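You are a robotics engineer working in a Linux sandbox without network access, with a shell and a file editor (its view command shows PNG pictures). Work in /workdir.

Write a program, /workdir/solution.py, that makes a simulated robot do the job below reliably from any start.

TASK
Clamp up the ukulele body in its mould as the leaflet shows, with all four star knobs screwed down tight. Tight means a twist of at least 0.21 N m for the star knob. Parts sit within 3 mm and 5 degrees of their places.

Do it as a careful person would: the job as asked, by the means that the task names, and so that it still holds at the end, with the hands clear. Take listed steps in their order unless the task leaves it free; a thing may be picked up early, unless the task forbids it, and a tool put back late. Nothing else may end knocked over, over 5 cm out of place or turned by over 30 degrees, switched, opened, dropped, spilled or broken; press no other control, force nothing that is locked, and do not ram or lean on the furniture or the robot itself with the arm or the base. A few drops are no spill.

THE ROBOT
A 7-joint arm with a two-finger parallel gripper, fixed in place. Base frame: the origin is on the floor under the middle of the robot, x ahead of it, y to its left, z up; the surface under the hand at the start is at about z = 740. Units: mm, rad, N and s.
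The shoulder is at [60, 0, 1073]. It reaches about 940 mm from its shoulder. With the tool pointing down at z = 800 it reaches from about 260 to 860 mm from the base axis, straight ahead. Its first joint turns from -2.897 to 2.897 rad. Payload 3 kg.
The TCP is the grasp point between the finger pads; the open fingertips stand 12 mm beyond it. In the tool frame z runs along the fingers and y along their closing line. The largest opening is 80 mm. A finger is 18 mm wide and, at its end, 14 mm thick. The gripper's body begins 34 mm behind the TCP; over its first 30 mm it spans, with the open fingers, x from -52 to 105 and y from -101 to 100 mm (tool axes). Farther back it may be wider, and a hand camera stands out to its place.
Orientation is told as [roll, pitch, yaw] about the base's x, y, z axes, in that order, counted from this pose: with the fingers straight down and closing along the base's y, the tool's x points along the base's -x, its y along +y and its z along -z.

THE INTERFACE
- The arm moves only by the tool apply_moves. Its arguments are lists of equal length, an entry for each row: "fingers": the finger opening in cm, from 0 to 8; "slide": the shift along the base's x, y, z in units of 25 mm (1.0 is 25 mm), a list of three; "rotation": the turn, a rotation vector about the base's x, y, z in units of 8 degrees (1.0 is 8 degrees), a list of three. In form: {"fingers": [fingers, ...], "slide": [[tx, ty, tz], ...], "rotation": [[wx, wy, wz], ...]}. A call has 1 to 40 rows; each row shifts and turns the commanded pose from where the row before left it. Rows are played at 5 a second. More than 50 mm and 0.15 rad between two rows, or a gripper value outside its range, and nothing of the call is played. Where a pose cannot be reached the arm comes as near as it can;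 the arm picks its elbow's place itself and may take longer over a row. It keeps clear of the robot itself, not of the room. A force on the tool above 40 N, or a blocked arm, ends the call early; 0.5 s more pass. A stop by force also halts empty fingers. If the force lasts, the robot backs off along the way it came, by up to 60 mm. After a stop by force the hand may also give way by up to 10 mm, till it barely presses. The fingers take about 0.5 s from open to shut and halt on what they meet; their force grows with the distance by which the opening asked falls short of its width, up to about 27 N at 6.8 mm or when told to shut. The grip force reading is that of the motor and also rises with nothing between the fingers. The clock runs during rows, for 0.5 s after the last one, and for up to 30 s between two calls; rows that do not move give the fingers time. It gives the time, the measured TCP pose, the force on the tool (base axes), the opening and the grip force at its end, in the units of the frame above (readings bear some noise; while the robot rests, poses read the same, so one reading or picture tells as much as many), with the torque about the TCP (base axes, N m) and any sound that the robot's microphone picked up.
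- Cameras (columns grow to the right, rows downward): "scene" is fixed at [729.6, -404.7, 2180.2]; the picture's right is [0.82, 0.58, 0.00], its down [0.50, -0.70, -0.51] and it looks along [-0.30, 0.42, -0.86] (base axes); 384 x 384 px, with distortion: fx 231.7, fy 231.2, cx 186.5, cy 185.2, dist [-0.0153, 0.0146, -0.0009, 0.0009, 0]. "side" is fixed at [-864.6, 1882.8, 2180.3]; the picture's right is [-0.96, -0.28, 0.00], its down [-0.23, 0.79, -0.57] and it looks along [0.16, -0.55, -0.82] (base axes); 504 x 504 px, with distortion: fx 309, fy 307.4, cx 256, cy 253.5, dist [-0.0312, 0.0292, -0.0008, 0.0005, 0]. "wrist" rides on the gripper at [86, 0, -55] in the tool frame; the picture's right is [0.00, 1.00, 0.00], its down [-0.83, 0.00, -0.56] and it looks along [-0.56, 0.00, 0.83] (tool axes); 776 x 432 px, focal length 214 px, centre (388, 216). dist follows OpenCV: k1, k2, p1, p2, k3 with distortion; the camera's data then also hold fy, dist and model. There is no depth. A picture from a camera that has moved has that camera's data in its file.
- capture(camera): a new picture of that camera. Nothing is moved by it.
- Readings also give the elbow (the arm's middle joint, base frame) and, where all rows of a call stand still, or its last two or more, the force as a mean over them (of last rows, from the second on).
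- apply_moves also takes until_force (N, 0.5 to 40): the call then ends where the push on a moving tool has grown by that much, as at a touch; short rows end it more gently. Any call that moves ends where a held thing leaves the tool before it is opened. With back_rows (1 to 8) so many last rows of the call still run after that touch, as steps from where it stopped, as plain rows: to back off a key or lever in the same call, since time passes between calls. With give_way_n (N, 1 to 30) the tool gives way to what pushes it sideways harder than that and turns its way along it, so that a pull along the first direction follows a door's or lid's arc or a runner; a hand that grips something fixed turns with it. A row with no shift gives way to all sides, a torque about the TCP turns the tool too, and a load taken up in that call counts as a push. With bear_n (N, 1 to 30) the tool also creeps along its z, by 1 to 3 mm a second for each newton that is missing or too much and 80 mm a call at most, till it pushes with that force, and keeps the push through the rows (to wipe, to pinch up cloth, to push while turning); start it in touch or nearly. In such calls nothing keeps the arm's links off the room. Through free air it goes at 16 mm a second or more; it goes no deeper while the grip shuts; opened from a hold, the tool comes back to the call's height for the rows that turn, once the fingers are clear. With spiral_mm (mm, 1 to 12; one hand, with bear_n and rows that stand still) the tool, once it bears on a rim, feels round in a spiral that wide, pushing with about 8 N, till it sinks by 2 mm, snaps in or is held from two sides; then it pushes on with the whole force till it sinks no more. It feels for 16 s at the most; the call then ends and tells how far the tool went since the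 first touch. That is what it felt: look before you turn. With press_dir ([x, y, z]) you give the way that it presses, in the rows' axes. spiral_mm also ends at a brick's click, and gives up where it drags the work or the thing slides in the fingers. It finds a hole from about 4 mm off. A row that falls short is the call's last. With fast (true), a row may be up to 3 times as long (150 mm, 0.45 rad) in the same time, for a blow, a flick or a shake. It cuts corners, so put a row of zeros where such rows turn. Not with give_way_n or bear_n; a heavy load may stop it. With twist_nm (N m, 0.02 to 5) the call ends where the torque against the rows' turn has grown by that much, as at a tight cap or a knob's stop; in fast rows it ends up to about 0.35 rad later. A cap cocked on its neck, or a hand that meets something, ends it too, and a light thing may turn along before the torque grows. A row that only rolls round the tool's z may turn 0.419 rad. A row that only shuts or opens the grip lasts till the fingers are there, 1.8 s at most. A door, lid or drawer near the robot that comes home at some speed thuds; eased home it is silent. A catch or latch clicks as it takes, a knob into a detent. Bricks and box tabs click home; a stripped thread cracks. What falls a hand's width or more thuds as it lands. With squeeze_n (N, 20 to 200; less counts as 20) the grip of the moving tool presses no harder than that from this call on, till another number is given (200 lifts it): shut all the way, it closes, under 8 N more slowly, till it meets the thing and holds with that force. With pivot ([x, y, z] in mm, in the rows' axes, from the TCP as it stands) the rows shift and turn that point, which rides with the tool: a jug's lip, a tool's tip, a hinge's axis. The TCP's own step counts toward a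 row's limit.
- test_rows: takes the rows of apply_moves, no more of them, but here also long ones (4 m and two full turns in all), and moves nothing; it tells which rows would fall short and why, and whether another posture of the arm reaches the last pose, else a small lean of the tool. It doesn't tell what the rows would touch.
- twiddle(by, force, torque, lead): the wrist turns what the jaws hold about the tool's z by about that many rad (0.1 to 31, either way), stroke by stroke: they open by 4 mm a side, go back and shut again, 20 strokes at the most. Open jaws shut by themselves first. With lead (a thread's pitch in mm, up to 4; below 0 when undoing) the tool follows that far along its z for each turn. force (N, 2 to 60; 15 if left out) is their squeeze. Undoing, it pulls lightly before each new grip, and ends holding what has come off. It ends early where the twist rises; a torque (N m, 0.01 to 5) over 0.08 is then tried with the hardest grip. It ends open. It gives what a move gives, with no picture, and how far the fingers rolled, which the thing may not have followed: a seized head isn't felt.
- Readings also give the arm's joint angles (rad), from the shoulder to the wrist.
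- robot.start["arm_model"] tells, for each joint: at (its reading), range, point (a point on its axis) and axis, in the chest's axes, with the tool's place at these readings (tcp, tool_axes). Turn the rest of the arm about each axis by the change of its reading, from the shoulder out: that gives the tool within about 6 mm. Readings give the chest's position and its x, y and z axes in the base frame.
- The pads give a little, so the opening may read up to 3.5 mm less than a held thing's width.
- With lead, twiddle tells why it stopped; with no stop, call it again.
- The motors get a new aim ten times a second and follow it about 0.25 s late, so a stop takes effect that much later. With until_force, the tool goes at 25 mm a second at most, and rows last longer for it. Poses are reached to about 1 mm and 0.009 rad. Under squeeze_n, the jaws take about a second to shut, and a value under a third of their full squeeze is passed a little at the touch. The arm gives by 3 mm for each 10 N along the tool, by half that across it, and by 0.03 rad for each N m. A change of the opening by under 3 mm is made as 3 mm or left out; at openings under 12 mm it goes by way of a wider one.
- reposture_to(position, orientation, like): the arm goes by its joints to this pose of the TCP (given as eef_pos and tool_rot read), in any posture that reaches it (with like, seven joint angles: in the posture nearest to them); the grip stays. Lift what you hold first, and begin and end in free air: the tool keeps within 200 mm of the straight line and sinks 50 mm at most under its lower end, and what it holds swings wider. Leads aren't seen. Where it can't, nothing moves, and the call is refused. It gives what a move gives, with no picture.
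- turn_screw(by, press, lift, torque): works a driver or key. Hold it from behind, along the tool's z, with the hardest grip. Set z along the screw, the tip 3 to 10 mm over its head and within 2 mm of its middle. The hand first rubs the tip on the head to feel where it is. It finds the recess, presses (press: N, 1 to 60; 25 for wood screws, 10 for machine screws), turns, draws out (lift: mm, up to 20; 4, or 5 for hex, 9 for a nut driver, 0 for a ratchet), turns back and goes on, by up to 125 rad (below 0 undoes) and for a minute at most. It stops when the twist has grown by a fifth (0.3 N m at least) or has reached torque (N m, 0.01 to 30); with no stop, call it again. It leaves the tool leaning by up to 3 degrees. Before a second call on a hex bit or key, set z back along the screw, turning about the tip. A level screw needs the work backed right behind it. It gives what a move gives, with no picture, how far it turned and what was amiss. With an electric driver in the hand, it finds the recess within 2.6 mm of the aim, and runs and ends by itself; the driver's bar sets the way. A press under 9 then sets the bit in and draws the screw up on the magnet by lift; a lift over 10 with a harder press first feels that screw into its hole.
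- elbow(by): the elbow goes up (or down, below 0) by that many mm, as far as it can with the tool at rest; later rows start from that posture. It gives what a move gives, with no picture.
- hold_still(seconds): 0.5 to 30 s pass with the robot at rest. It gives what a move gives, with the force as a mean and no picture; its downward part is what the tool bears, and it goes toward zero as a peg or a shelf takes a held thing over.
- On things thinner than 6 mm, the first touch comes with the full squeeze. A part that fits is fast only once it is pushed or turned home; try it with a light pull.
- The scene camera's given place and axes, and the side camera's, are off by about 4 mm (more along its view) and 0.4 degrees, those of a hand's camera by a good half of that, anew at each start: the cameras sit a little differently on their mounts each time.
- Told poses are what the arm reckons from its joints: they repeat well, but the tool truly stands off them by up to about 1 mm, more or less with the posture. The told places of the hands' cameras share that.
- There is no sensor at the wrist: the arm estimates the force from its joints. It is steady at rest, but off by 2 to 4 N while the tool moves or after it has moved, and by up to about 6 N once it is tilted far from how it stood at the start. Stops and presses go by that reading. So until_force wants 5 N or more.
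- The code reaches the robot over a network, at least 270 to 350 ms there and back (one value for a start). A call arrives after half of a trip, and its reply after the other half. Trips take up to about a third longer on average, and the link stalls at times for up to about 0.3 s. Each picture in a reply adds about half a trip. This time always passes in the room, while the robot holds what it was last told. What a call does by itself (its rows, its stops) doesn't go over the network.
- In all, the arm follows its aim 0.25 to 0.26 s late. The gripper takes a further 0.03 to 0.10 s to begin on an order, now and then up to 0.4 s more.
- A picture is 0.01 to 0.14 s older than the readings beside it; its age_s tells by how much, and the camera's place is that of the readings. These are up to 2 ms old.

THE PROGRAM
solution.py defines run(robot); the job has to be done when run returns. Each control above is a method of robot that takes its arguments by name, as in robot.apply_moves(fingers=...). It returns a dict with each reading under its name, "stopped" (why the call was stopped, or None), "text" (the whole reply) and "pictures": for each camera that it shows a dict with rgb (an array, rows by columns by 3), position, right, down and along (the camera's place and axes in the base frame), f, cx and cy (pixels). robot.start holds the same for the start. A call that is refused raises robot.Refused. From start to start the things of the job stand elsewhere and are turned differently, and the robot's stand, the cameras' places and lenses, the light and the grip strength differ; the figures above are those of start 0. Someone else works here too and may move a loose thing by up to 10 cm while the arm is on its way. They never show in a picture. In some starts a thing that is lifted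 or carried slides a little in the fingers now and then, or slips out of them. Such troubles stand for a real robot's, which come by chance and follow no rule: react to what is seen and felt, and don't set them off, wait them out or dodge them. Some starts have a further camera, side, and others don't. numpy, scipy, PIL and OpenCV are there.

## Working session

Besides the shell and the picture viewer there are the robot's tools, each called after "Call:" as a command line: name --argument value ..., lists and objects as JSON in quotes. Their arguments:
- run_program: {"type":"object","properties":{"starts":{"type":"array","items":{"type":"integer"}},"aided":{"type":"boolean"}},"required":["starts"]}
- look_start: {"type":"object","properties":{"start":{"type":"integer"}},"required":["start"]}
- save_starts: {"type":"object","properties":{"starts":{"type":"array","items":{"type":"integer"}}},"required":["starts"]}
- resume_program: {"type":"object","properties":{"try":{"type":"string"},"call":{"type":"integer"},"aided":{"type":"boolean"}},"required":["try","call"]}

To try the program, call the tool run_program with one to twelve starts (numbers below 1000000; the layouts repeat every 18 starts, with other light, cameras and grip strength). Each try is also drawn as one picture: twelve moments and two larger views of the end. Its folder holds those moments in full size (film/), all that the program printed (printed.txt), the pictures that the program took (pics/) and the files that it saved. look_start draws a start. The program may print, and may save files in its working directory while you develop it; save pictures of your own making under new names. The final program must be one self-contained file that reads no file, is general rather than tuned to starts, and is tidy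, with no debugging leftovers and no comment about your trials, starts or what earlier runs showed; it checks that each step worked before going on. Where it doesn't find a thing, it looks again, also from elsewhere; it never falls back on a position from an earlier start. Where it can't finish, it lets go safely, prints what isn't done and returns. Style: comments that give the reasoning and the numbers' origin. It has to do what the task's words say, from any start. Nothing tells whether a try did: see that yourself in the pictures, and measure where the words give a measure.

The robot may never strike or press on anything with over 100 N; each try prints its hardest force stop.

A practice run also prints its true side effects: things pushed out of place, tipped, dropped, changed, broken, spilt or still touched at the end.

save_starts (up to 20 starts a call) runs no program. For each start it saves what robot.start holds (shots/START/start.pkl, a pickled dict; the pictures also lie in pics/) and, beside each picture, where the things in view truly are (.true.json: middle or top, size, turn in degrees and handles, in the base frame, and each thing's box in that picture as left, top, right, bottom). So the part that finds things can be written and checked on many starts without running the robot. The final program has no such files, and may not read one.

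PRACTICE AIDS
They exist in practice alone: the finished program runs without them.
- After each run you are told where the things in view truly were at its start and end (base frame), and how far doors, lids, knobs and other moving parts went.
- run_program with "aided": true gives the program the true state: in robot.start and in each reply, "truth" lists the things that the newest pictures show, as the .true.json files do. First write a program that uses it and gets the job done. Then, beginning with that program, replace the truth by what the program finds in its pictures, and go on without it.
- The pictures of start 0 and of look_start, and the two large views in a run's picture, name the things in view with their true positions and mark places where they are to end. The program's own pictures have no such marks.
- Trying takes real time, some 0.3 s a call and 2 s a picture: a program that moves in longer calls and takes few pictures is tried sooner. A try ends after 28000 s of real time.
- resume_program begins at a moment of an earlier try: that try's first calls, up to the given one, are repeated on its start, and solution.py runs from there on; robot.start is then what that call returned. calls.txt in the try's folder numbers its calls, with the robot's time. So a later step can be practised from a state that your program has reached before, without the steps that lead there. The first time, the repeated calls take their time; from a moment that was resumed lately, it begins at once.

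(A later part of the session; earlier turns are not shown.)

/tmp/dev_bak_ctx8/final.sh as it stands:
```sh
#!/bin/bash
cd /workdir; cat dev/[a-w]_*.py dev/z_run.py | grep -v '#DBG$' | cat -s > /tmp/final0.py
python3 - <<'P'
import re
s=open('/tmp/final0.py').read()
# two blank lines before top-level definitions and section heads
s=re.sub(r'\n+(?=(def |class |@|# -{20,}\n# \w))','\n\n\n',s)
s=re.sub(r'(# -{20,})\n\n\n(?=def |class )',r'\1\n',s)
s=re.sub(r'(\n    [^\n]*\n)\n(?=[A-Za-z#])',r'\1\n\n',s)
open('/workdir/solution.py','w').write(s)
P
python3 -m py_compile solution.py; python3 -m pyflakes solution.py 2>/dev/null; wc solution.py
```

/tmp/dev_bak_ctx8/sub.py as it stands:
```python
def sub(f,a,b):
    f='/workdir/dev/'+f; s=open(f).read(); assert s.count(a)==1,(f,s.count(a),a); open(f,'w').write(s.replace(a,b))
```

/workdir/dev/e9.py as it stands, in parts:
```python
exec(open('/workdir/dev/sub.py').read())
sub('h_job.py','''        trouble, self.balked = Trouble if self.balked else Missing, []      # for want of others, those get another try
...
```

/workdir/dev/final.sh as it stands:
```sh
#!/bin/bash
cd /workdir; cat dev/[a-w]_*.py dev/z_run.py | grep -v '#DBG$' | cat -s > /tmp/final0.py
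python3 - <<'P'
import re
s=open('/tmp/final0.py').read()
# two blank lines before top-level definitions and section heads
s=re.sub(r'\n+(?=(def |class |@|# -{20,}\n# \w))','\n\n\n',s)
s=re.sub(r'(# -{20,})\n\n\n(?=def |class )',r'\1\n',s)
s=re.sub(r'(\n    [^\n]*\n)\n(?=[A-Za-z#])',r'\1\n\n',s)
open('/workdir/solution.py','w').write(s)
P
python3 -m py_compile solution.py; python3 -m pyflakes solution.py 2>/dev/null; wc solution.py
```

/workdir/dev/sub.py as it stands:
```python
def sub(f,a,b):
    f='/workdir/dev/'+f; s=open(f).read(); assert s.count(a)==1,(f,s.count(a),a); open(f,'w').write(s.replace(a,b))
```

```bash
cd /workdir && sed -n 330,420p dev/h_job.py; cat dev/z_run.py; cat dev/g_cell.py
```

```text
        return held_back

    def wind(self, knob, lobes, beyond=0.0, step=0.4):
        """Turns a knob on by so many lobes, or till it holds back; after whole lobes the fingers meet its flats
        again. A last stroke may go `beyond` that. Returns whether it held back, and its height above its seat."""
        arm, (begin, most), stopped = self.arm, self.straddle(knob), False
        strokes = [LOBE * min(most, lobes - done) for done in range(0, max(lobes, 1), most)]
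        strokes[-1] += beyond
        for angle in strokes:
            stopped = self.stroke(begin, angle, step)
            if stopped:
                break
            begin, knob.T = (raised(T, -PITCH * angle / (2 * np.pi)) for T in (begin, knob.T))
        view = arm.look()
        arm.line(raised(arm.aim, 30))
        others = self.screens(view, knob)
        # It may have stayed behind, if its thread didn't take at once.
        T, share = max((fit([view], KNOB, knob.T @ flat(0, 0, z, deg(spin)), (1, 1, 2, 0.01, 0.01, 0.2), others,
                            (6, 4, 2.5, 1.5), 1.2) for spin in (0, 15, 30, 45) for z in (0, 2.5)),
                       key=lambda found: found[1])
        say('  knob', gap(self.mould.T @ knob.seat, T) * DEG, share)  #DBG
        if share < 0.55:
            raise Trouble("a star knob isn't to be seen on its stud")
        knob.T = T
        return stopped, T[2, 3] - knob.seat[2, 3]

    def run_down(self, knob):
        """Spins a knob down to just above its washer. Any further and it would lever the bar about
        the soundboard's edge, lifting the other end above the start of the thread."""
        height = knob.T[2, 3] - knob.seat[2, 3]
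        for _ in range(6):
            if height < 2.2:
                return
            _, height = self.wind(knob, int(np.clip(round(6 * (height - 1.7) / PITCH), 3, 18)))
        raise Trouble("a star knob doesn't run down its thread")

    def tighten(self):
        """Goes crosswise round the knobs, half a turn at a time, till each has held back. Then each must
        hold back a short slow stroke as well, and be seen down on its washer. Both strokes end between
        two flats, where slipping jaws show."""
        knobs = [self.parts[k] for k in (-4, -1, -3, -2)]
        loose = knobs
        for _ in range(14):
            if loose:
                loose = [knob for knob in loose if not self.wind(knob, 3, deg(20), 0.22)[0]]
                continue
            tries = [self.wind(knob, 0, deg(25), 0.06) for knob in knobs]
            loose = [knob for knob, (stopped, height) in zip(knobs, tries) if not stopped or height > 1.8]
            if not loose:
                return
        raise Trouble("a star knob doesn't come tight")

    # -- The whole -------------------------------------------------------------------
    def persist(self, step, *arguments):
        """Does a step with empty fingers, and again if it goes wrong."""
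        for left in (2, 1, 0):
            try:
                return step(*arguments)
            except Trouble:
                say('TROUBLE', traceback.format_exc()[-90:].strip().split('\n')[-1])  #DBG
                if not left:
                    raise
                self.withdraw(40)

    def withdraw(self, height):
        """Puts down what is held, opens the fingers and lifts the hand."""
        if self.load:
            try:
                self.park()
            except Trouble:
                # Lowered till it touches, it is at least not dropped.
                self.arm.creep(raised(self.arm.aim, BENCH - self.arm.aim[2, 3]), 5)
                self.let_go()
        self.arm.set_fingers(max(self.arm.fingers, 40))
        self.arm.creep(raised(self.arm.aim, height), 5)

    def work(self):
        self.persist(self.survey)
        self.persist(self.spot_leaflet)
        self.persist(self.take_stock)
        for part in self.parts:
            self.install(part)
            if part.shape is KNOB:
                self.persist(self.run_down, part)
        self.persist(self.tighten)



def run(robot):
    job = Job(robot)
    try:
        job.work()
        print("The body is clamped up in its mould, and all four star knobs are tight.")
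    except Exception as trouble:      # whatever went wrong, the hand still has to let go
        left = [f"fit the {part.name}" for part in job.parts if not part.done] + ["tighten the star knobs"]
        print(f"Not finished: {trouble}. Still to do: {', '.join(left)}.")
    try:
        job.withdraw(100)
    except (Trouble, robot.Refused) as trouble:
        print(f"The hand may not be clear of the work: {trouble}.")
# ----------------------------------------------------------------------------
# The workplace: where things are, and looking at them
# ----------------------------------------------------------------------------
def missing_kinds(parts):
    """One part of each shape that has no known place, with the number of them."""
    missing = [part for part in parts if part.T is None]
    return [(part, sum(other.shape is part.shape for other in missing))
            for part in {id(part.shape): part for part in missing}.values()]


class Workplace:
    SURE = 0.72      # a true pose has over 0.8 of its edges borne out, a false one seldom over 0.7

    def __init__(self, robot):
        self.arm = Arm(robot)
        self.mould, self.rests = Thing("mould", MOULD, done=True), Thing("rests", RESTS, screen=[])
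        # As a screen it is a little lower, so that it doesn't hide the foot of what stands on it.
        self.board = Thing("workboard", WORKBOARD, screen=[box(*BOARD_X, -BOARD_Y, BOARD_Y, BENCH, BOARD - 2)], done=True)
        self.leaflet = Thing("leaflet", LEAFLET)
        self.parts = kit()
        self.load = None      # the part in the hand

    def things(self, without=()):
        return [t for t in [self.mould, self.board, self.rests, self.leaflet] + self.parts
                if t.T is not None and t is not self.load and t not in without]

    def space(self, *without):
        return Space(self.mould.T, self.things(without))

    def screens(self, view, thing):
        """The bodies that may hide a thing in a view."""
        bodies = [(t.screen, t.T) for t in self.things([thing])]
        if self.load not in (None, thing):
            bodies.append((self.load.shape, view.tool @ self.load.held))
        return bodies

    def lose(self, part, T):
        """Forgets a part's pose; it was at T last."""
        part.last_seen, part.T, self.load = T, None, None

    def travel(self, goal):
        if not self.arm.travel(goal, self.space(), self.load):
            raise Trouble("no clear way for the arm")

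    def look_at(self, spot, distance, turn=0.0, pitch=0.3):
        """A picture of a spot, with the camera facing `turn` away from the arm's own direction or
        as near to that as the arm can; None if it can't. At a pitch of 0.6 the camera looks straight down."""
        outwards = np.arctan2(spot[1], spot[0] - self.arm.chain.shoulder[0])
        space = self.space()
        for further, less, aside in itertools.product((1, 1.4, 2), (0, 0.3, 0.6), (0, -0.5, 0.5, -1)):
            R = rot(Z * (outwards + turn + aside * np.copysign(1, turn))) @ rot(Y * (pitch - less)) @ DOWN
            camera = pose(R=R) @ self.arm.mount.T
            goal = pose(spot - camera[:3, 3] - further * distance * camera[:3, 2], R)
            # The hand stays above any part that may stand there unseen.
            if goal[2, 3] > BOARD + 85 and space.hand_clear(goal, 80) > 12 and self.arm.travel(goal, space, self.load):
                return self.arm.look()

    def spot_mould(self):
        """Finds the mould roughly: in the first picture, else from high up on an arc over the bench."""
        arm, view = self.arm, self.arm.first_view
        for bearing in (0, 0.7, -0.7, 1.4, -1.4, None):
            T, share = find_mould(view)
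            if share > self.SURE:
                return T
            if bearing is not None:
                arm.line(raised(arm.aim, max(0, 1130 - arm.aim[2, 3])))
                arm.line(flat(0, 0, 1130, bearing) @ pose((470, 0, 0), rot(Y * 0.25) @ DOWN), 35)
                view = arm.look()
        raise Trouble("the mould isn't to be seen")

    def views_from(self, *stations):
        """Pictures from those stations (x, y, z, yaw, pitch) in the mould's frame that are in reach."""
        views = []
        for x, y, z, yaw, pitch in stations:
            goal = self.mould.T @ pose((x, y, z), rot(Z * yaw) @ rot(Y * pitch) @ DOWN)
            if self.arm.chain.posture(goal) is not None:
                self.travel(goal)
                views.append(self.arm.look())
        return views

    def survey(self):
        """Finds the mould and calibrates the camera on it."""
        self.mould.T = self.board.T = self.rests.T = self.spot_mould()
        # Till the leaflet is seen, it is taken to stand right behind the workboard.
        self.leaflet.T = self.mould.T @ flat(BOARD_X[1], 0, BENCH) @ LEAFLET_FRAME
        views = self.views_from((70, 0, 1010, 0, 0), (20, 0, 930, 0, 0.45), (0, 0, 930, 1.57, 0), (0, 0, 930, 2.8, 0),
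                                (0, 0, 930, -1.4, 0), (0, 0, 930, 0, -0.15))
        self.mould.T = self.board.T = self.rests.T = M = calibrate(views, MOULD, self.mould.T)
        say('mould', M[:3, 3], np.degrees(yaw_of(M)), borne_out(views, MOULD, M))  #DBG
        if borne_out(views, MOULD, M) < self.SURE:
            raise Trouble("the mould doesn't look as it should")
        # Parts with a rest are expected on it; each is looked at before it is taken.
        for part in self.parts:
            part.T = None if part.home is None else M @ part.home

    def spot_leaflet(self):
        """The leaflet stands close behind the clamp bars, in the hand's way. Each pair of views shows its lower corners."""
        M = self.mould.T
        for x, y, z in ((105, 150, 945), (90, 230, 945), (80, 90, 990)):
            views = self.views_from((x, y, z, 0, 0), (x, -y, z, 0, 0))
            found = find_leaflet(views, M, [(BAR, M @ place) for place in BAR_HOMES]) if views else None
            say('leaflet', found is not None and ((inv(M) @ found)[:2, 3], np.degrees(yaw_of(inv(M) @ found))))  #DBG
            if found is not None:      # taken as 2 degrees steeper, to keep the hand a few millimetres off it
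                self.leaflet.T = nudged(found, np.r_[0, 0, 0, -deg(2) * M[:3, 1]])
                return

    def take_stock(self):
        """Finds the loose parts. They are laid out in the leaflet's order, the blocks and the spreader
        near the braces and the knobs near the washers, so that is where the search begins."""
        knobs = [part for part in self.parts if part.shape is KNOB]
        others = [part for part in self.parts if part.home is None and part not in knobs]
        for parts, centres in ((others, [(220, -210), (220, -350)]), (knobs, [(-80, 410), (140, 420)])):
            centres = [carry(self.mould.T, (x, y, BOARD)) for x, y in centres]
            # A part that is still missing then may be hidden by another; it is hunted when its turn comes.
            for part in parts:
                part.last_seen = pose(np.mean(centres, 0))
            self.search(parts, self.views_of(centres, 210, ((0.5, 0.3), (-0.5, 0.1))), centres, 150)

    def hunt(self, part, attempt):
        """Looks for a part where it was last, then ever farther from there over all the bench that is in reach.
        Each look is from a somewhat different side."""
        near = part.centre(part.last_seen) * [1, 1, 0]
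        near[2] = RIM if np.linalg.norm(near - self.mould.T[:3, 3]) < 170 else BOARD
        spots = carry(self.mould.T, [(x, y, BOARD) for x in (-60, 100, 260) for y in range(-480, 481, 160)])
        for k, spot in enumerate([near, near] + sorted(spots, key=lambda spot: np.linalg.norm(spot - near))):
            say('hunt', part.name, k, carry(inv(self.mould.T), spot))  #DBG
            if k > 7: return  #DBG
            twist = 0.3 * ((2 * k + attempt) % 3)
            views = self.views_of([spot], 210, ((twist, 0.3), (twist + 0.9, 0.2), (twist - 0.9, 0.2)))
            self.review(views, spot)
            self.search([part], views, [spot], 125, twist)
            if part.T is not None:
                return

    def views_of(self, centres, distance, looks):
        self.arm.fingers = 80
        views = [self.look_at(centre, distance, turn, pitch) for centre in centres for turn, pitch in looks]
        return [view for view in views if view]

    def review(self, views, spot):
        """Corrects the poses of the loose parts round a spot: whatever moved one may have nudged others."""
        for part in self.parts if views else ():
            if part.T is not None and not part.done and np.linalg.norm(part.centre() - spot) < 170:
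                T, share = fit(views, part.shape, part.T, (4, 4, 0.3, 0.005, 0.005, 0.1), self.screens(views[0], part),
                               (8, 5, 3, 2, 1.5))
                say('  review', part.name, gap(part.T, T) * DEG, share)  #DBG
                part.T = T if share > 0.62 else part.T

    def search(self, parts, views, centres, radius, twist=0.0):
        """Gives a place to those of the parts that the views show within a radius of the centres."""
        if not views:
            return
        far = Finder(views, self.things(), self.space())
        guesses = [(*guess, part) for part, count in missing_kinds(parts)
                   for place in far.places(part, centres, radius, count + 2) for guess in far.lying(part, place)]
        self.assign(parts, guesses + [(*far.rate(part, part.last_seen), part) for part in parts if part.T is None], 0.8)
        # What is left unexplained is looked at from close by.
        tried = []
        while missing_kinds(parts) and len(tried) < len(parts) + 2:
            far = Finder(views, self.things(), self.space())
            lists = [far.places(part, centres, radius, 3) for part, _ in missing_kinds(parts)]
            # A big part shows by its shape even where it leans, a small one rather as something odd.
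            lists.insert(1 if parts[0].radius > 60 else 0, far.oddities(centres, radius, 4))
            place = next((place for places in itertools.zip_longest(*lists) for place in places
                          if place is not None and all(np.linalg.norm(place - other) > 20 for other in tried)), None)
            if place is None:
                return
            tried.append(place)
            say('closer look', carry(inv(self.mould.T), place))  #DBG
            close = self.views_of([place], max(150, 1.5 * parts[0].radius), ((twist + 0.7, 0.45), (twist - 0.7, 0.15)))
            near = Finder(close, self.things(), self.space())
            for poses, least in ((near.lying, 0.82), (near.leaning, self.SURE)) if close else ():
                if self.assign(parts, [(*guess, part) for part, _ in missing_kinds(parts) for guess in poses(part, place)], least):
                    break

    def assign(self, parts, guesses, least):
        """Takes the guesses (rating, pose, a part of that kind) best first. Tells if any was taken."""
        say('guesses', [(g[2].name[:4], round(float(g[0]), 2)) for g in sorted(guesses, key=lambda guess: -guess[0])[:8]])  #DBG
        taken = False
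        for rating, T, kind in sorted(guesses, key=lambda guess: -guess[0]):
            part = next((part for part in parts if part.shape is kind.shape and part.T is None), None)
            if part and rating > least and self.vacant(part, T):
                part.T, taken = self.settled(part, T), True
                say('found', part.name, rating, self.tell(part))  #DBG
        return taken

    def vacant(self, part, T):
        centres = [other.centre() for other in self.parts if other.T is not None and other.radius < 60]
        return self.space(part).sunk(part, T) < 5 and all(np.linalg.norm(part.centre(T) - c) > 12 for c in centres)

    def settled(self, part, T):
        """Pictures tell height and slant least well: a part that nearly lies flat does so exactly."""
        ups = np.array([twin[:3, :3] @ up for twin in part.twins for up in part.ups]) @ T[:3, :3].T
        up = ups[ups[:, 2].argmax()]
        level = nudged(T, np.r_[0, 0, 0, np.cross(up, Z)])
        points, space = carry(level, part.skin), self.space()
        above = np.min(points[:, 2] - space.level(points))
        if space.on_mould(part.centre(T)):
            above = min(points[:, 2].min() - LEDGES, key=abs)
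        return raised(level, -above) if up[2] > np.cos(deg(4.5)) and abs(above) < 3 else T

    def staged(self, part):
        """The poses in which a part may be set down on its way. Each way of lying gets the place on the
        workboard that has most room round it and is easy to reach, about where the sides stood."""
        if part.shape is SOUNDBOARD:      # off its rests, too little of it is left to grip
            return [self.mould.T @ part.home]
        spots = np.array([(x, y, BOARD) for x in range(-80, 81, 20) for y in range(-380, -199, 10)])
        reach = np.linalg.norm((carry(self.mould.T, spots) - self.arm.chain.shoulder)[:, :2], axis=1)
        cloud = carry(inv(self.mould.T), self.space(part).cloud)
        others, found = KDTree(cloud[cloud[:, 2] > BOARD + 2, :2]), []
        for stance in part.stances(part.ups, deg(30)):
            outline = np.unique(np.round(carry(stance, part.skin)[:, :2] / 8), axis=0) * 8 + spots[:, None, :2]
            room = others.query(outline)[0].min(1) * (outline[..., 0].min(1) > BOARD_X[0])
            best = np.argmax(np.where(room > 12, np.minimum(room, 100) - 0.2 * np.abs(reach - 500), -np.inf))
            found += [self.mould.T @ shifted(stance, spots[best])] if room[best] > 12 else []
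        return found

    def tell(self, part):  #DBG
        T = inv(self.mould.T) @ part.T  #DBG
        return f"at {part.centre(T).round(1)} up {T[2, :3].round(2)} x {T[:3, 0].round(2)}"  #DBG
```

```bash
cd /workdir && cat dev/a_head.py dev/x4.py
```

```text
"""Clamps up a ukulele body in its mould, in the order of the leaflet: two sides, neck and tail block,
waist spreader, three braces, soundboard, two clamp bars, four washers and four star knobs.

Everything is found with the hand's camera, by fitting the kit's shapes to the edges in its pictures.
Each part is looked at before it is taken, in the fingers, and in its seat. One that has been moved or
has fallen is searched for, and one that lies badly is set down and taken anew till it stands upright.
The knobs are screwed down crosswise till each holds back a twist well above the 0.21 N m asked for.
"""
import functools
import itertools

import cv2
import numpy as np
from scipy.interpolate import CubicSpline
from scipy.spatial import KDTree
from scipy.spatial.distance import cdist
from scipy.spatial.transform import Rotation

# ----------------------------------------------------------------------------
# Poses: 4 x 4 matrices, mm and rad
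# ----------------------------------------------------------------------------
X, Y, Z = np.eye(3)
DOWN = np.diag([-1.0, 1.0, -1.0])       # the tool's axes when tool_rot reads zero
CORNERS = np.array(list(itertools.product((False, True), repeat=3)))
deg = np.radians


def unit(v):
    v = np.asarray(v, float)
    return v / np.maximum(np.linalg.norm(v, axis=-1, keepdims=True), 1e-12)


def rot(vector):
    return Rotation.from_rotvec(vector).as_matrix()


def rotvec(R):
    axis, cosine = np.array([R[2, 1] - R[1, 2], R[0, 2] - R[2, 0], R[1, 0] - R[0, 1]]) / 2, (R.trace() - 1) / 2
    sine = np.sqrt(axis @ axis) + 1e-15
    # The short cut saves much time in planning, but loses its digits near half a turn.
    return axis * np.arctan2(sine, cosine) / sine if cosine > -0.9 else Rotation.from_matrix(R).as_rotvec()


def squared(axes):
    """The rotation nearest to three rounded axes."""
    u, _, vt = np.linalg.svd(axes)
    return u @ vt


def pose(p=(0, 0, 0), R=None):
    T = np.eye(4)
    T[:3, 3] = p
    if R is not None:
        T[:3, :3] = R
    return T


def flat(x, y, z, yaw=0.0):
    return pose((x, y, z), rot(Z * yaw))


def inv(T):
    return pose(-T[:3, :3].T @ T[:3, 3], T[:3, :3].T)


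def carry(T, points):
    return np.asarray(points, float) @ T[:3, :3].T + T[:3, 3]


def shifted(T, by):
    return pose(T[:3, 3] + by, T[:3, :3])


def raised(T, by):
    return shifted(T, Z * by)


def nudged(T, step):
    """T after a shift step[:3] and a turn step[3:] about its own origin."""
    return pose(T[:3, 3] + step[:3], rot(step[3:]) @ T[:3, :3])


def gap(A, B):
    """The step that takes pose A to pose B."""
    return np.concatenate([B[:3, 3] - A[:3, 3], rotvec(B[:3, :3] @ A[:3, :3].T)])


def apart(A, B):
    """Distance and angle between two poses."""
    step = gap(A, B)
    return np.linalg.norm(step[:3]), np.linalg.norm(step[3:])


def yaw_of(T):
    return np.arctan2(T[1, 0], T[0, 0])


def wrap(angle):
    return (angle + np.pi) % (2 * np.pi) - np.pi




import pickle, time, traceback, base64, zlib
LOG=[]; STATES=[]; OUT=open('log.txt','w'); DEG=np.array([1,1,1,57.3,57.3,57.3]); CALLS=[0]; T0=time.time()
np.set_printoptions(precision=2,suppress=True,linewidth=200)
STATE=None
def say(*a):
    print(f'[{len(LOG)} c{CALLS[0]} {time.time()-T0:.0f}s]',*[round(float(x),2) if isinstance(x,(float,np.floating)) else x for x in a],file=OUT,flush=True)
class Counted:
    def __init__(s,r): s._r=r; s.start=r.start; s.Refused=r.Refused
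    def __getattr__(s,n):
        f=getattr(s._r,n)
        def g(**k):
            CALLS[0]+=1; r=f(**k); t=r.get('text','')
            if r.get('stopped') and not any(x in r['stopped'] for x in ('torque',)): say('   STOP',n,r['stopped'][:150],r.get('eef_pos'),r.get('force'))
            for line in t.split('\n'):
                if line.startswith(('sound','heard','micro')): say('   SOUND',line[:100])
            return r
        return g
def logged(w):
    arm=w.arm
    def look():
        arm.rest(); r=arm.robot.capture(camera='wrist'); v=View(r['pictures']['wrist'],arm.tool,arm.opening,arm.mount)
        LOG.append(dict(pic=r['pictures']['wrist'],tool=arm.tool,opening=arm.opening,truth=r.get('truth'),q=arm.joints,parts=[(p.T,p.held if p is w.load else None) for p in w.parts],done=[p.done for p in w.parts],call=CALLS[0],leaflet=w.leaflet.T)); return v
    arm.look=look
def restored(robot):
    S=pickle.loads(zlib.decompress(base64.b64decode(STATE))); r=Counted(robot); CALLS[0]=S['call']
    r.start=dict(S['start'],**{k:v for k,v in robot.start.items() if k!='pictures'}); r.start['chest position']=S['start']['chest position']; r.start['chest axes']=S['start']['chest axes']
    w=Job(r); w.arm.mount.T=S['mount']; w.mould.T=w.board.T=w.rests.T=S['M']; w.leaflet.T=S['leaflet']; w.arm.fingers=w.arm.opening
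    for p,(T,H),d in zip(w.parts,S['parts'],S['done']):
        p.T,p.done,p.held=T,d,H; p.last_seen=w.mould.T@flat(0,420 if p.shape is KNOB else -280,BOARD)
        if H is not None: w.load=p; w.arm.fingers=0
    return w
def main(w):
    if STATE is not None: w.survey=w.spot_leaflet=w.take_stock=lambda:None
    w.work(); w.withdraw(100); print('done')
def run(robot):
    cv2.setNumThreads(1)
    w=Job(Counted(robot)) if STATE is None else restored(robot); logged(w)
    try: main(w)
    except Exception: say(traceback.format_exc()); print(traceback.format_exc()[-300:])
    finally:
        pickle.dump(dict(log=LOG,M=w.mould.T,mount=w.arm.mount.T),open('close.pkl','wb'))
```

```bash
cd /workdir && python3 - <<'P'
exec(open('dev/sub.py').read())
sub('g_cell.py','''                                (0, 0, 930, -1.4, 0), (0, 0, 930, 0, -0.15))''','''                                (0, 0, 930, -1.4, 0), (0, 0, 930, 0, -0.15), (105, -150, 945, 0, 0), (105, 150, 945, 0, 0))''')
P
dev/final.sh; awk 'length>120 {print FILENAME":"FNR": "length}' solution.py | wc -l; for f in dev/[a-w]_*.py; do awk 'length>120 && !/#DBG$/ {print FILENAME":"FNR": "$0}' $f; done
```

```text
  2049  14949 110652 solution.py
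27
dev/c_zkit.py:37:     for angle, patch in itertools.product(deg([a + b for a in range(0, 360, 90) for b in (0, 18, 36, 45, 54, 72)]), patches):
dev/c_zkit.py:167:              for z, more in ((8, 0), (12.5, 0.7), (16.5, 2)) for g in from_above(z * Z, rot(Z * deg(spin)) @ X, width, cost + more)]
dev/d_vision.py:18:         self.T = inv(tool) @ pose(picture["position"], squared(np.c_[picture["right"], picture["down"], picture["along"]]))
dev/e_arm.py:99:                          ((0, 0, 60), (0, 65, 55), (0, -65, 55), (80, 50, 55), (80, -50, 55), (170, 0, 75), (270, 0, 70))])
dev/e_arm.py:216:             self.note(self.robot.apply_moves(fingers=[self.fingers / 10] * len(rows), slide=(steps[:, :3] / 25).tolist(),
dev/e_arm.py:308:                                                       orientation=Rotation.from_matrix(B[:3, :3] @ DOWN).as_euler("xyz").tolist()))
dev/f_find.py:71:         spots = np.vstack([(spots + self.space.level(spots)[:, None] * Z)[~on_mould]] + [spots[on_mould] + z * Z for z in LEDGES])
dev/f_find.py:72:         return spots[2 * sum(~hidden_by(self.others, spots + 15 * Z, view.eye) for view in self.views) >= len(self.views)]
dev/f_find.py:103:         stances, spots = part.stances(slants(part, 2 * cell), 2 * cell / part.radius), self.spots([place], max(10 * cell, 1.1 * part.radius), cell)
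dev/f_plan.py:43:         joints = 0.3 / max(q[3] - 0.3, 0.1) + 0.1 / self.chain.fold_left(q) + 0.2 / self.chain.roll_left(q) + 0.5 * abs(q[4])
dev/f_plan.py:63:             end = self.easiest(poses, self.slant_cost(poses @ tool) + 3 * (np.abs(ends[:, 2, 2]) < 0.9), tool, opening)[1]
dev/f_plan.py:93:                     found.append(Move(grips[k].cost + cost + more, grips[k], start, raised(end, -self.DROP * (stops > 0))))
dev/f_plan.py:124:         if not len(firm) or np.ptp(firm) < 0.88 * size[square.argmax()] or z[passed].min() < -25 or np.ptp(y[passed]) > 68:
dev/f_plan.py:159:         for opening, along, aside, lean in itertools.product((56, 26, 13, 0), range(-32, 33, 8), deg(np.arange(-20, 21, 5)), (34, 42)):
dev/f_plan.py:170:         steps = np.array(list(itertools.product(range(-100, 101, 10), range(-100, 101, 10), deg(np.arange(-40, 41, 5)))))
dev/f_plan.py:174:         grips = grips[(np.abs(tools[:, 2, 1]) < 0.1) & (tools[:, 2, 2] < -0.79) & (tools[:, 2, 3] > part.bottom(T) + 14)]
dev/f_plan.py:186:             return (all(self.space.thing_clear(part, raised(P, 6)) > 3 for P in [ends[k]] + between(ends[k], T, 10)[:-2])
dev/g_cell.py:18:         self.board = Thing("workboard", WORKBOARD, screen=[box(*BOARD_X, -BOARD_Y, BOARD_Y, BENCH, BOARD - 2)], done=True)
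dev/g_cell.py:87:                                 (0, 0, 930, -1.4, 0), (0, 0, 930, 0, -0.15), (105, -150, 945, 0, 0), (105, 150, 945, 0, 0))
dev/g_cell.py:97:         """The leaflet stands close behind the clamp bars, in the hand's way. Each pair of views shows its lower corners."""
dev/g_cell.py:173:                 if self.assign(parts, [(*guess, part) for part, _ in missing_kinds(parts) for guess in poses(part, place)], least):
dev/h_job.py:58:                 spots = carry(tool, [(x, 0, z) for x in range(-travel, travel + 1, 2) for z in range(-6, travel + 5, 2)])
dev/h_job.py:75:         return Planner(self.arm.chain, self.space(part), part, self.mould.T @ part.seat, lambda: self.staged(part), self.balked)
dev/h_job.py:208:                 end = raised(seat, 2.5 if part.shape is WASHER else THREAD + 1 if part.shape is KNOB else 0.5) @ inv(part.held)
dev/h_job.py:254:         in_seat, seated = self.refit(part, view, (0.5, 0.5, 0.3, 0.002, 0.002, 0.2 if part.shape is KNOB else 0.005)), part.T
dev/h_job.py:299:             postures = [chain.posture(screwed(T, angle)) for angle in np.linspace(0, LOBE * lobes + deg(20), 2 * lobes + 3)]
dev/h_job.py:303:             poses = [upright @ twin @ grip.T for twin in knob.twins for grip in from_above(8 * Z, Y, 26.8, 0, {lean, -lean})[::2]]
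```

```bash
cd /workdir && cat dev/b_shape.py dev/c_parts.py dev/c_zkit.py
```

```text
# ----------------------------------------------------------------------------
# Shapes: every thing is a stack of prisms
# ----------------------------------------------------------------------------
def circle(x, y, diameter, n=16):
    a = np.arange(n) * 2 * np.pi / n
    return np.c_[x + diameter / 2 * np.cos(a), y + diameter / 2 * np.sin(a)]


def rectangle(x0, x1, y0, y1):
    return np.array([[x0, y0], [x1, y0], [x1, y1], [x0, y1]], float)


def anticlockwise(ring):
    ring = np.asarray(ring, float)
    nxt = np.roll(ring, -1, 0)
    return ring if np.sum(ring[:, 0] * nxt[:, 1] - ring[:, 1] * nxt[:, 0]) > 0 else ring[::-1]


class Prism:
    """An outline with holes, drawn up from z0 to z1. `lines` names the edges worth
    looking for in a picture: t(op), b(ottom), u(pright)."""

    def __init__(self, outline, z0, z1, holes=(), lines="tbu"):
        rings = [anticlockwise(outline)] + [anticlockwise(h)[::-1] for h in holes]
        self.z0, self.z1, self.lines = z0, z1, lines
        self.a = np.vstack(rings)
        self.d = np.vstack([np.roll(r, -1, 0) - r for r in rings])
        self.length = np.linalg.norm(self.d, axis=1)
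        self.normal = unit(self.d[:, ::-1] * [1, -1])
        first = np.cumsum([0] + [len(r) for r in rings])
        self.before = np.concatenate([np.roll(np.arange(len(r)), 1) + k for r, k in zip(rings, first)])
        self.sharp = np.sum(self.normal * self.normal[self.before], 1) < np.cos(deg(50))
        self.low, self.high = np.r_[self.a.min(0), z0], np.r_[self.a.max(0), z1]
        self.middle = (self.low + self.high) / 2

    def along_outline(self, spacing):
        ends = np.cumsum(self.length)
        count = max(4, int(ends[-1] / spacing))
        s = (np.arange(count) + 0.5) * ends[-1] / count
        k = np.searchsorted(ends, s)
        return self.a[k] + self.d[k] * (1 - (ends[k] - s) / self.length[k])[:, None], k

    def edges(self, eye, spacing):
        """Points on the edges that face the eye, their directions, the way out of the
        body at each, and whether it lies on the contour (only one of its faces shows)."""
        facing = np.sum((eye[:2] - self.a) * self.normal, 1) > 0
        xy, k = self.along_outline(spacing)
        rows = [np.zeros((0, 10))]
        for letter, z, up in (("t", self.z1, 1), ("b", self.z0, -1)):
            if letter in self.lines:
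                cap = (eye[2] - z) * up > 0
                one = np.ones(len(k))
                row = np.c_[xy, z * one, unit(self.d[k]), 0 * one, self.normal[k], up * one, facing[k] != cap]
                rows.append(row[facing[k] | cap])
        if "u" in self.lines:
            contour = facing != facing[self.before]
            count = max(2, int((self.z1 - self.z0) / spacing))
            z = self.z0 + (np.arange(count) + 0.5) / count * (self.z1 - self.z0)
            for i in np.flatnonzero(contour | (facing & self.sharp)):
                out = unit(self.normal[i] + self.normal[self.before[i]])
                row = np.tile(np.r_[self.a[i], 0, Z, out, 0, contour[i]], (count, 1))
                row[:, 2] = z
                rows.append(row)
        return np.vstack(rows)

    def covers(self, xy):
        """Which points lie within the outline (even-odd rule)."""
        dy = xy[:, None, 1] - self.a[:, 1]
        across = (dy < 0) != (dy < self.d[:, 1])
        slope = self.d[:, 0] / np.where(self.d[:, 1] == 0, 1, self.d[:, 1])
        return np.sum(across & (xy[:, None, 0] < self.a[:, 0] + dy * slope), 1) % 2 == 1

    def depths(self, points):
        """How deep in the prism those of the points lie that are in it."""
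        points = points[np.all((points > self.low) & (points < self.high), 1)]
        points = points[self.covers(points[:, :2])]
        away = points[:, None, :2] - self.a
        along = np.clip(np.sum(away * self.d, 2) / self.length ** 2, 0, 1)
        sideways = np.linalg.norm(away - along[..., None] * self.d, axis=2).min(1)
        return np.min([sideways, points[:, 2] - self.z0, self.z1 - points[:, 2]], 0)

    def hides(self, points, eye):
        """Which points the prism hides from the eye."""
        ray = eye - points
        ray[np.abs(ray) < 1e-9] = 1e-9
        t0, t1 = (self.low - points) / ray, (self.high - points) / ray
        enter, leave = np.minimum(t0, t1).max(1), np.maximum(t0, t1).min(1)
        hidden = np.zeros(len(points), bool)
        near = np.flatnonzero((leave > np.maximum(enter, 0)) & (enter < 1))
        if len(near):
            p, r = points[near], ray[near]
            wx, wy = self.a[:, 0] - p[:, :1], self.a[:, 1] - p[:, 1:2]
            det = r[:, :1] * self.d[:, 1] - r[:, 1:2] * self.d[:, 0] + 1e-12
            t = (wx * self.d[:, 1] - wy * self.d[:, 0]) / det
            s = (wx * r[:, 1:2] - wy * r[:, :1]) / det
            z = p[:, 2:] + t * r[:, 2:]
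            wall = (t > 0) & (t < 1) & (s >= 0) & (s <= 1) & (z > self.z0) & (z < self.z1)
            middle = (np.maximum(enter[near], 0) + np.minimum(leave[near], 1)) / 2
            hidden[near] = wall.any(1) | self.covers((p + r * middle[:, None])[:, :2])
        return hidden

    def skin(self, spacing=10.0):
        """Points all over the prism, by default closer together than a fingertip is wide."""
        xy = np.vstack([self.along_outline(min(spacing, 4))[0], self.a[self.sharp]])
        heights = np.linspace(self.z0, self.z1, int((self.z1 - self.z0) / spacing) + 2)
        cell = min(spacing, 7)
        grid = np.mgrid[self.low[0]:self.high[0]:cell, self.low[1]:self.high[1]:cell].reshape(2, -1).T
        layers = [(xy, z) for z in heights] + [(grid[self.covers(grid)], z) for z in (self.z0, self.z1)]
        return np.vstack([np.c_[xy, np.full(len(xy), z)] for xy, z in layers])


def box(x0, x1, y0, y1, z0, z1, **more):
    return Prism(rectangle(x0, x1, y0, y1), z0, z1, **more)


def brick(dx, dy, dz, **more):
    return box(-dx / 2, dx / 2, -dy / 2, dy / 2, -dz / 2, dz / 2, **more)


def hidden_by(bodies, points, eye):
    """Which points any of the (prisms, pose) pairs hides from the eye."""
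    hidden = np.zeros(len(points), bool)
    for prisms, T in bodies:
        back = inv(T)
        local, local_eye = carry(back, points), carry(back, eye)
        for prism in prisms:
            hidden |= prism.hides(local, local_eye)
    return hidden


class Thing:
    """A shape and the pose at which it was last seen or left (None where that isn't known).
    `screen` is the shape with which it hides other things; it is `done` when it is in its final place."""

    def __init__(self, name, shape, T=None, screen=None, done=False):
        self.name, self.shape, self.T, self.done = name, shape, T, done
        self.screen = shape if screen is None else screen
        self.skin = np.vstack([prism.skin() for prism in shape])
        self.low, self.high = self.skin.min(0), self.skin.max(0)

    def bottom(self, T):
        return carry(T, self.skin)[:, 2].min()


# ----------------------------------------------------------------------------
# The kit, as measured from pictures. The mould's frame has its origin under the
# mould's middle at floor level, y towards TAIL and x towards the clamp bars.
# A part's own origin is its middle; sides and soundboard share the cavity's x, y.
# ----------------------------------------------------------------------------
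BENCH, BOARD, FLOOR, RIM = 740.0, 752.7, 762.4, 798.2      # tops of bench, workboard, cavity floor, mould
PIN_TOP, RIM_PIN_TOP, STUD_TOP = 776.4, 823.0, 846.0
THREAD, PITCH = 5.7, 1.0      # a knob slips down its M6 stud to this height above its seat
SIDE_TOP = FLOOR + 50
BAR_TOP = SIDE_TOP + 2.5 + 16
LEDGES = np.array([FLOOR, RIM, SIDE_TOP + 2.5, BAR_TOP])      # where a thing may come to lie in or on the mould
BOARD_X, BOARD_Y = (-138.0, 232.0), 460.0
STUDS = [(x, y) for y in (56.0, -74.0) for x in (103.0, -103.0)]
NECK_PIN, TAIL_PIN, WAIST_PINS, RIM_PINS = -100.1, 104.1, -26.4, 134.0
# Half of the cavity's outline, from neck to tail.
CAVITY_POINTS = [(0, -117.2), (19.9, -116.4), (39.6, -111.5), (52.9, -102.9), (60.3, -89.9), (62.2, -77),
                 (60.3, -61.2), (54.4, -44.3), (51.1, -25), (54.7, -8.3), (64.7, 8), (76.3, 26.8), (83.2, 44.6),
                 (84.7, 60), (81.9, 78), (72.3, 95.4), (57.3, 107.3), (39.8, 113.6), (20, 116.6), (0, 117.2)]
POCKETS = [(50.6, -80.0), (43.2, -8.0), (73.3, 55.0)]      # inner end (x) and middle (y) of each


def body_outline(outwards=0.0, n=48):
    """The cavity's outline moved outwards; points 0 to n are its +x half."""
    half = np.array(CAVITY_POINTS, float)
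    loop = np.vstack([half, half[-2::-1] * [-1, 1]])
    t = np.r_[0, np.cumsum(np.linalg.norm(np.diff(loop, axis=0), axis=1))]
    spline, s = CubicSpline(t, loop, bc_type="periodic"), np.linspace(0, t[-1], 2 * n, endpoint=False)
    return spline(s) + outwards * unit(spline(s, 1))[:, ::-1] * [1, -1]


def mould_shape():
    cavity = body_outline()
    shape = [Prism(rectangle(-118, 118, -152, 152), BOARD, RIM, holes=[cavity], lines="t"),
             Prism(cavity, BOARD, FLOOR, lines="")]
    shape += [Prism(circle(x, y, 6, 8), RIM, STUD_TOP, lines="u") for x, y in STUDS]
    shape += [Prism(circle(0, y, 6, 8), RIM, RIM_PIN_TOP, lines="") for y in (-RIM_PINS, RIM_PINS)]
    pins = [(0, NECK_PIN), (0, TAIL_PIN), (25, WAIST_PINS), (-25, WAIST_PINS)]
    return shape + [Prism(circle(x, y, 4, 8), FLOOR, PIN_TOP, lines="") for x, y in pins]


def side_shape(hand):
    """A bent side for the +x (hand 1) or -x (hand -1) half: 2.4 thick, 0.5 inside the cavity."""
    outer, inner = body_outline(-0.5)[:49], body_outline(-2.9)[:49]
    outer[[0, -1], 0] = inner[[0, -1], 0] = 0.5
    shape = [Prism(np.vstack([outer, inner[::-1]]) * [hand, 1], -25, 25)]
    for x, y in POCKETS:
        for y0, y1, top in ((y - 7.5, y - 4, 23.9), (y + 4, y + 7.5, 23.9), (y - 4, y + 4, 14.4)):
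            wall = np.interp([y0, y1], inner[:, 1], inner[:, 0]) + 0.5
            outline = np.array([[x, y0], [wall[0], y0], [wall[1], y1], [x, y1]])
            shape.append(Prism(outline * [hand, 1], 8.2, top, lines="t" if top > 20 else ""))
    return shape


def soundboard_shape():
    half = body_outline(1.2)[:49]
    half = half[half[:, 0] > 15]
    half = np.vstack([[12, -145], [12, -118.1], half, [12, 118.1], [12, 145]])
    holes = [circle(0, -44, 44, 28), circle(0, RIM_PINS, 6.6, 12), circle(0, -RIM_PINS, 6.6, 12)]
    return [Prism(np.vstack([half, half[::-1] * [-1, 1]]), -1.25, 1.25, holes=holes, lines="t")]


MOULD = mould_shape()
WORKBOARD = [box(*BOARD_X, -BOARD_Y, BOARD_Y, BENCH, BOARD)]
SOUNDBOARD = soundboard_shape()
BAR = [brick(234, 24, 16, holes=[circle(-103, 0, 7.8, 12), circle(103, 0, 7.8, 12)])]
WASHER = [Prism(circle(0, 0, 22, 24), -1.5, 1.5, holes=[circle(0, 0, 6.6, 12)], lines="t")]

NECK_BLOCK = [brick(43.6, 21.7, 49, holes=[circle(0, 0, 6.6, 12)])]
TAIL_BLOCK = [brick(35.8, 14, 49, holes=[circle(0, 0, 6.4, 12)])]
SPREADER = [brick(95.6, 18.6, 24, holes=[circle(x, 0, 7, 12) for x in (-25, 25)])]
LOBES = 13.6 + 1.6 * np.cos(np.arange(36) * np.pi / 3)      # six lobes, one of them on the x axis
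KNOB = [Prism(circle(0, 0, 2, 36) * LOBES[:, None], -2, 9.5, holes=[circle(0, 0, 6.2, 12)]),
        Prism(circle(0, 0, 15.2), -9.5, -2, holes=[circle(0, 0, 6.2, 12)], lines="bu")]

# The hand, in the tool's frame. Its shadow is drawn a little large, to mask it in pictures.
HAND_SHADOW_FRAME = pose(R=np.c_[Y, Z, X])


def hand_shadow(opening):
    finger = np.array([[-1, 13], [15.5, 13], [16, -6], [30, -26], [32, -60], [4, -60], [4, -28], [8, -22],
                       [6, -10], [-1, -10]]) + [opening / 2, 0]
    return [Prism(finger, -10.5, 10.5), Prism(finger * [-1, 1], -10.5, 10.5), box(-104, 104, -100, -34, -22, 22)]


# The workboard has fixed rests for bars, braces, soundboard and washers. Those of the soundboard
# are drawn 1.5 low, because a fingertip has to come right down to one of them.
BAR_HOMES = [flat(x, 0, 786.7, np.pi / 2) for x in (157, 209)]
WASHER_HOMES = [flat(-58 + 70 * k, 382, 764.2) for k in range(4)]
RESTS = ([box(x - 17, x + 17, y - 8, y + 8, BOARD, 778.7, lines="t") for x in (157, 209) for y in (-70, 70)]
         + [box(x - 4, x + 4, -440, -416, BOARD, 760.8, lines="t") for x in (-81, 15, 112.5, 181.5)]
         + [box(135, 159, y - 4, y + 4, BOARD, 760.8, lines="t") for y in (-375, -315)]
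         + [box(x - 5, x + 5, 233, 303, BOARD, 765.1, lines="t") for x in (-38, 62)]
         + [Prism(circle(*T[:2, 3], 10), BOARD, 762.7, lines="t") for T in WASHER_HOMES])

# The leaflet is an A3 card that leans back at 62 degrees on a prop. It is a prism on its side:
# LEAFLET_FRAME takes it to a level frame under the middle of its foot, x towards its back.
LEAFLET = [Prism([[0, 2.5], [1, 2], [140, 264], [139, 264.5]], -210, 210),
           Prism([[2, 2], [190, 0], [140, 262]], -209, 209, lines="")]
LEAFLET_FRAME = pose(R=np.c_[X, Z, -Y])


# ----------------------------------------------------------------------------
# The parts: where each waits, where it belongs and how it is held
# ----------------------------------------------------------------------------
EMPTY = 0.5      # the opening reads 0 with nothing between the pads, and 1.3 or more on a side's wall


class Grip:
    """The tool's pose in a part's frame, the width between the pads, and how much it is disliked.
    In a grip that is `askew` the part may turn as the pads close on it."""

    def __init__(self, at, closing, width, approach=-Z, cost=0.0, askew=False):
        y = unit(closing)
        self.T, self.width, self.cost = pose(at, np.c_[np.cross(y, approach), y, approach]), width, cost
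        # Room for a millimetre or two of error on each side; under 12 mm the jaws take a detour.
        self.before, self.after = max(13, width + 8), max(13, width + 5)
        # The pads give by up to 3.5 mm.
        self.askew, self.least = askew, max(EMPTY, 0 if askew else width - 5)


def from_above(at, closing, width, cost=0.0, leans=(0,)):
    """Grips from above with the camera on either side, leaning about the closing line."""
    return [Grip(at, side * np.array(closing, float), width, rot(unit(closing) * deg(lean)) @ -Z, cost + abs(lean) / 10)
            for side in (1, -1) for lean in leans]


def all_round(T, size, axis):
    """Grips on two opposite faces of a box at T, from every direction and on any patch of them."""
    closing, u, v = np.roll(T[:3, :3].T, -axis, 0)
    half = np.roll(size, -axis) / 2

    def face(across):
        return np.array([a * u + b * v for a in across(half[1]) for b in across(half[2])])

    samples, grips = face(lambda h: np.linspace(-h, h, int(h) + 3)), []
    # On a small face the pad's middle may well lie beyond the edge. A long part held far from its middle swings.
    patches = face(lambda h: np.linspace(-1, 1, 5) * (h + 3.5 if h < 8 else h if h < 60 else 30))
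    for angle, patch in itertools.product(deg([a + b for a in range(0, 360, 90) for b in (0, 18, 36, 45, 54, 72)]), patches):
        approach = rot(closing * angle) @ u
        # A pad is 18 mm square with its middle 3 mm beyond the TCP. It needs a span to hold a part against turning.
        local = (samples - patch) @ np.c_[np.cross(closing, approach), approach]
        under = local[np.abs(local).max(1) < 8]
        span = np.linalg.norm(np.ptp(under, axis=0)) if len(under) else 0
        if span > 6:
            at, cost = T[:3, 3] + patch - 3 * approach, 12 / span + np.linalg.norm(patch) / 40
            grips += [Grip(at, side * closing, size[axis], approach, cost) for side in (1, -1)]
    return grips


def turns(count, over=False):
    """The turns about z, and the flips, that leave a part looking the same."""
    return np.array([pose(R=rot(Z * 2 * np.pi * k / count) @ flip)
                     for k in range(count) for flip in ([np.eye(3), rot(X * np.pi)] if over else [np.eye(3)])])


class Part(Thing):
    """`home` (its rest on the workboard, if it has one) and `seat` are in the mould's frame. `depth` is
    how far it slides from meeting its pins or pocket to its seat, `over` the height at which it is clear
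    of all. `grips` serve to seat it. `ups` are its directions that may point up when it lies loose, and
    `faces` the boxes (pose, size, closing axis) by which it can be turned over."""

    def __init__(self, name, shape, home, seat, twins, grips, depth, over, ups=(Z,), faces=()):
        super().__init__(name, shape)
        self.home, self.seat, self.twins, self.grips = home, seat, twins, grips
        self.depth, self.over, self.ups, self.faces = depth, over, ups, faces
        self.radius = np.linalg.norm(self.high - self.low) / 2
        self.middle = (self.low + self.high) / 2
        self.held = None      # its pose in the tool's frame while it is in the hand
        self.last_seen = None      # its pose before it went missing

    def holds(self):
        """The grips that serve to move it about on the bench: those in which the open hand is clear of it."""
        return self.grips + [grip for face in self.faces for grip in all_round(*face)
                             if nearest(carry(inv(grip.T), self.skin), hand_boxes(grip.before)) > 2.5]

    def centre(self, T=None):
        return carry(self.T if T is None else T, self.middle)

    def strays(self, T, other):
        """How far each corner of the part at T is from its place at another pose."""
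        corners = np.where(CORNERS, self.low, self.high)
        return carry(T, corners) - carry(other, corners)

    def stances(self, ups, step):
        """The part resting on the origin, with each of these directions up and turned by steps of about `step`."""
        count, kept = 12 * int(np.ceil(np.pi / 6 / step)), np.zeros((0, 3, 3))
        for up, k in itertools.product(ups, range(count)):
            R = rot(Z * 2 * np.pi * k / count) @ Rotation.align_vectors([Z], [up])[0].as_matrix()
            # The trace tells the angle between two rotations: twins of a kept one are left out.
            if np.einsum("kij,tij->kt", kept, R @ self.twins[:, :3, :3]).max(initial=0) < 1 + 2 * np.cos(3 / count):
                kept = np.vstack([kept, R[None]])
        return [pose(-R @ self.middle * [1, 1, 0] - Z * self.bottom(pose(R=R)), R) for R in kept]


LEANS = (0, -12, 12, -24, 24)


def side(hand):
    wall = body_outline(-1.7, 240)[:241] * [hand, 1]

    def on_wall(y):
        """A frame in the wall, with its x across it."""
        k = np.argmin(np.abs(wall[:, 1] - y))
        along = wall[k + 1] - wall[k - 1]
        return flat(*wall[k], 0, np.arctan2(-along[0], along[1]))

    # Held by its wall between two pockets, near its centre of mass. 14 mm of it stand out of the mould.
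    grips = [g for y, cost in ((10, 0), (20, 2), (-32, 8))
             for g in from_above(carry(on_wall(y), 26.5 * Z), on_wall(y)[:3, 0], 2.4, cost)]
    home = flat(0, -285, BOARD + 25, -np.pi / 2) @ flat(15 * hand, -1.1, 0)
    # It may topple onto its two bouts or its two ends. Near the ends its wall is upright even then.
    return Part("bent side", side_shape(hand), home, flat(0, 0, FLOOR + 25), turns(1), grips, RIM - FLOOR, 55,
                (Z, unit([-hand, 0.167, 0]), hand * X, -Z),
                [(on_wall(y), (2.4, 16, 50), 0) for y in (-115.4, -109, -45, 15, 100, 112, 115.4)])


def block(name, shape, y):
    # The fingers sit off the middle, away from the wall, and high, to keep the hand's body above the studs.
    size = 2 * shape[0].high
    grips = [g for off in (-4.5, 4.5) for g in from_above((0, off, 26.5), X, size[0], 0, LEANS)]
    return Part(name, shape, None, flat(0, y, FLOOR + 24.5), turns(2, True), grips, PIN_TOP - FLOOR, 62,
                (Z, Y, X), [(pose(), size, axis) for axis in range(3)])


def spreader():
    return Part("waist spreader", SPREADER, None, flat(0, WAIST_PINS, FLOOR + 12), turns(2, True),
                from_above((0, 0, 12), Y, 18.6, 0, LEANS), PIN_TOP - FLOOR, 62,
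                (Z, Y, X), [(pose(), 2 * SPREADER[0].high, axis) for axis in (1, 2)])


def brace(name, length, home, y):
    # The fingertips stay just above the rests. At the medium brace's middle the neck block is in their way.
    grips = [g for off in (0, -34, 34) for g in from_above((off, 0, 8.5), Y, 7, abs(off) / 20, LEANS)]
    return Part(name, [brick(length, 7, 10)], home, flat(0, y, SIDE_TOP - 5.6), turns(2, True), grips, 9.5, 20,
                (Z, Y, X), [(pose(), (length, 7, 10), axis) for axis in (1, 2)])


def soundboard():
    # One finger goes into the sound hole and the other to the waist, where the two edges are nearest.
    # Each flat pad bridges a hollow edge and so stands off it a little. A rest runs under the hole's
    # edge, so the fingertips end level with the underside; higher still if it lies on the bare bench.
    grips = []
    for hand, (z, cost) in itertools.product((1, -1), ((10.5, 0), (11.7, 3))):
        closing = unit([hand * 52.7, 11.5, 0])
        grips += from_above(np.array([0, -44, z]) + 37.4 * closing, closing, 34.6, cost)
    return Part("soundboard", SOUNDBOARD, flat(32, 268, 767.9, np.pi / 2), flat(0, 0, SIDE_TOP + 1.25), turns(1),
                grips, RIM_PIN_TOP - SIDE_TOP, 18)


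def bar(home, y):
    # Held 10 mm off its middle, so that the camera sees the nearer hole: nothing else tells how it sits
    # lengthwise. The second grip keeps the hand's body higher, where the leaflet stands close.
    grips = [Grip((-10, 0, z), Y, 24, cost=cost) for z, cost in ((7.5, 0), (12, 0.7))]
    return Part("clamp bar", BAR, home, flat(0, y, BAR_TOP - 8), turns(2, True), grips, STUD_TOP - BAR_TOP + 16, 40,
                (Z, Y, X), [(pose(), 2 * BAR[0].high, axis) for axis in (1, 2)])


def washer(home, x, y):
    # The second grip is for a washer that has fallen flat on the bench.
    grips = from_above((0, 0, 9), Y, 22, 0, (0, -18, 18)) + from_above((0, 0, 11.4), Y, 22, 2)
    return Part("washer", WASHER, home, flat(x, y, BAR_TOP + 1.5), turns(12), grips, STUD_TOP - BAR_TOP, 24)


def knob(x, y):
    # Best held on two lobes a side. Beside the workboard's edge it may have to be held askew, or high up.
    grips = [g for spin, width, cost in ((90, 26.8, 0), (0, 30.4, 0.7), (15, 29.5, 1), (-15, 29.5, 1))
             for z, more in ((8, 0), (12.5, 0.7), (16.5, 2)) for g in from_above(z * Z, rot(Z * deg(spin)) @ X, width, cost + more)]
    grips += from_above(8 * Z, Y, 26.8, 0, (-24, 24))
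    # It may lie on its top, on two lobes, or slant on two lobes and the boss. It is turned over by two lobes' tips.
    return Part("star knob", KNOB, None, flat(x, y, BAR_TOP + 3 + 9.5), turns(6), grips,
                STUD_TOP - BAR_TOP - 3, 22, (Z, Y, -Z, unit([0, 0.8, 0.6])), [(pose(3.75 * Z), (30.4, 2, 11.5), 0)])


def kit():
    """All parts, in the leaflet's order."""
    return ([side(1), side(-1), block("neck block", NECK_BLOCK, NECK_PIN), block("tail block", TAIL_BLOCK, TAIL_PIN),
             spreader(), brace("long brace", 160.5, flat(-33, -428, 765.8), 55),
             brace("short brace", 100, flat(147, -345, 765.8, np.pi / 2), -8),
             brace("medium brace", 115, flat(147, -428, 765.8), -80), soundboard(),
             bar(BAR_HOMES[0], 56), bar(BAR_HOMES[1], -74)]
            + [washer(home, *stud) for home, stud in zip(WASHER_HOMES, STUDS)] + [knob(*stud) for stud in STUDS])
```

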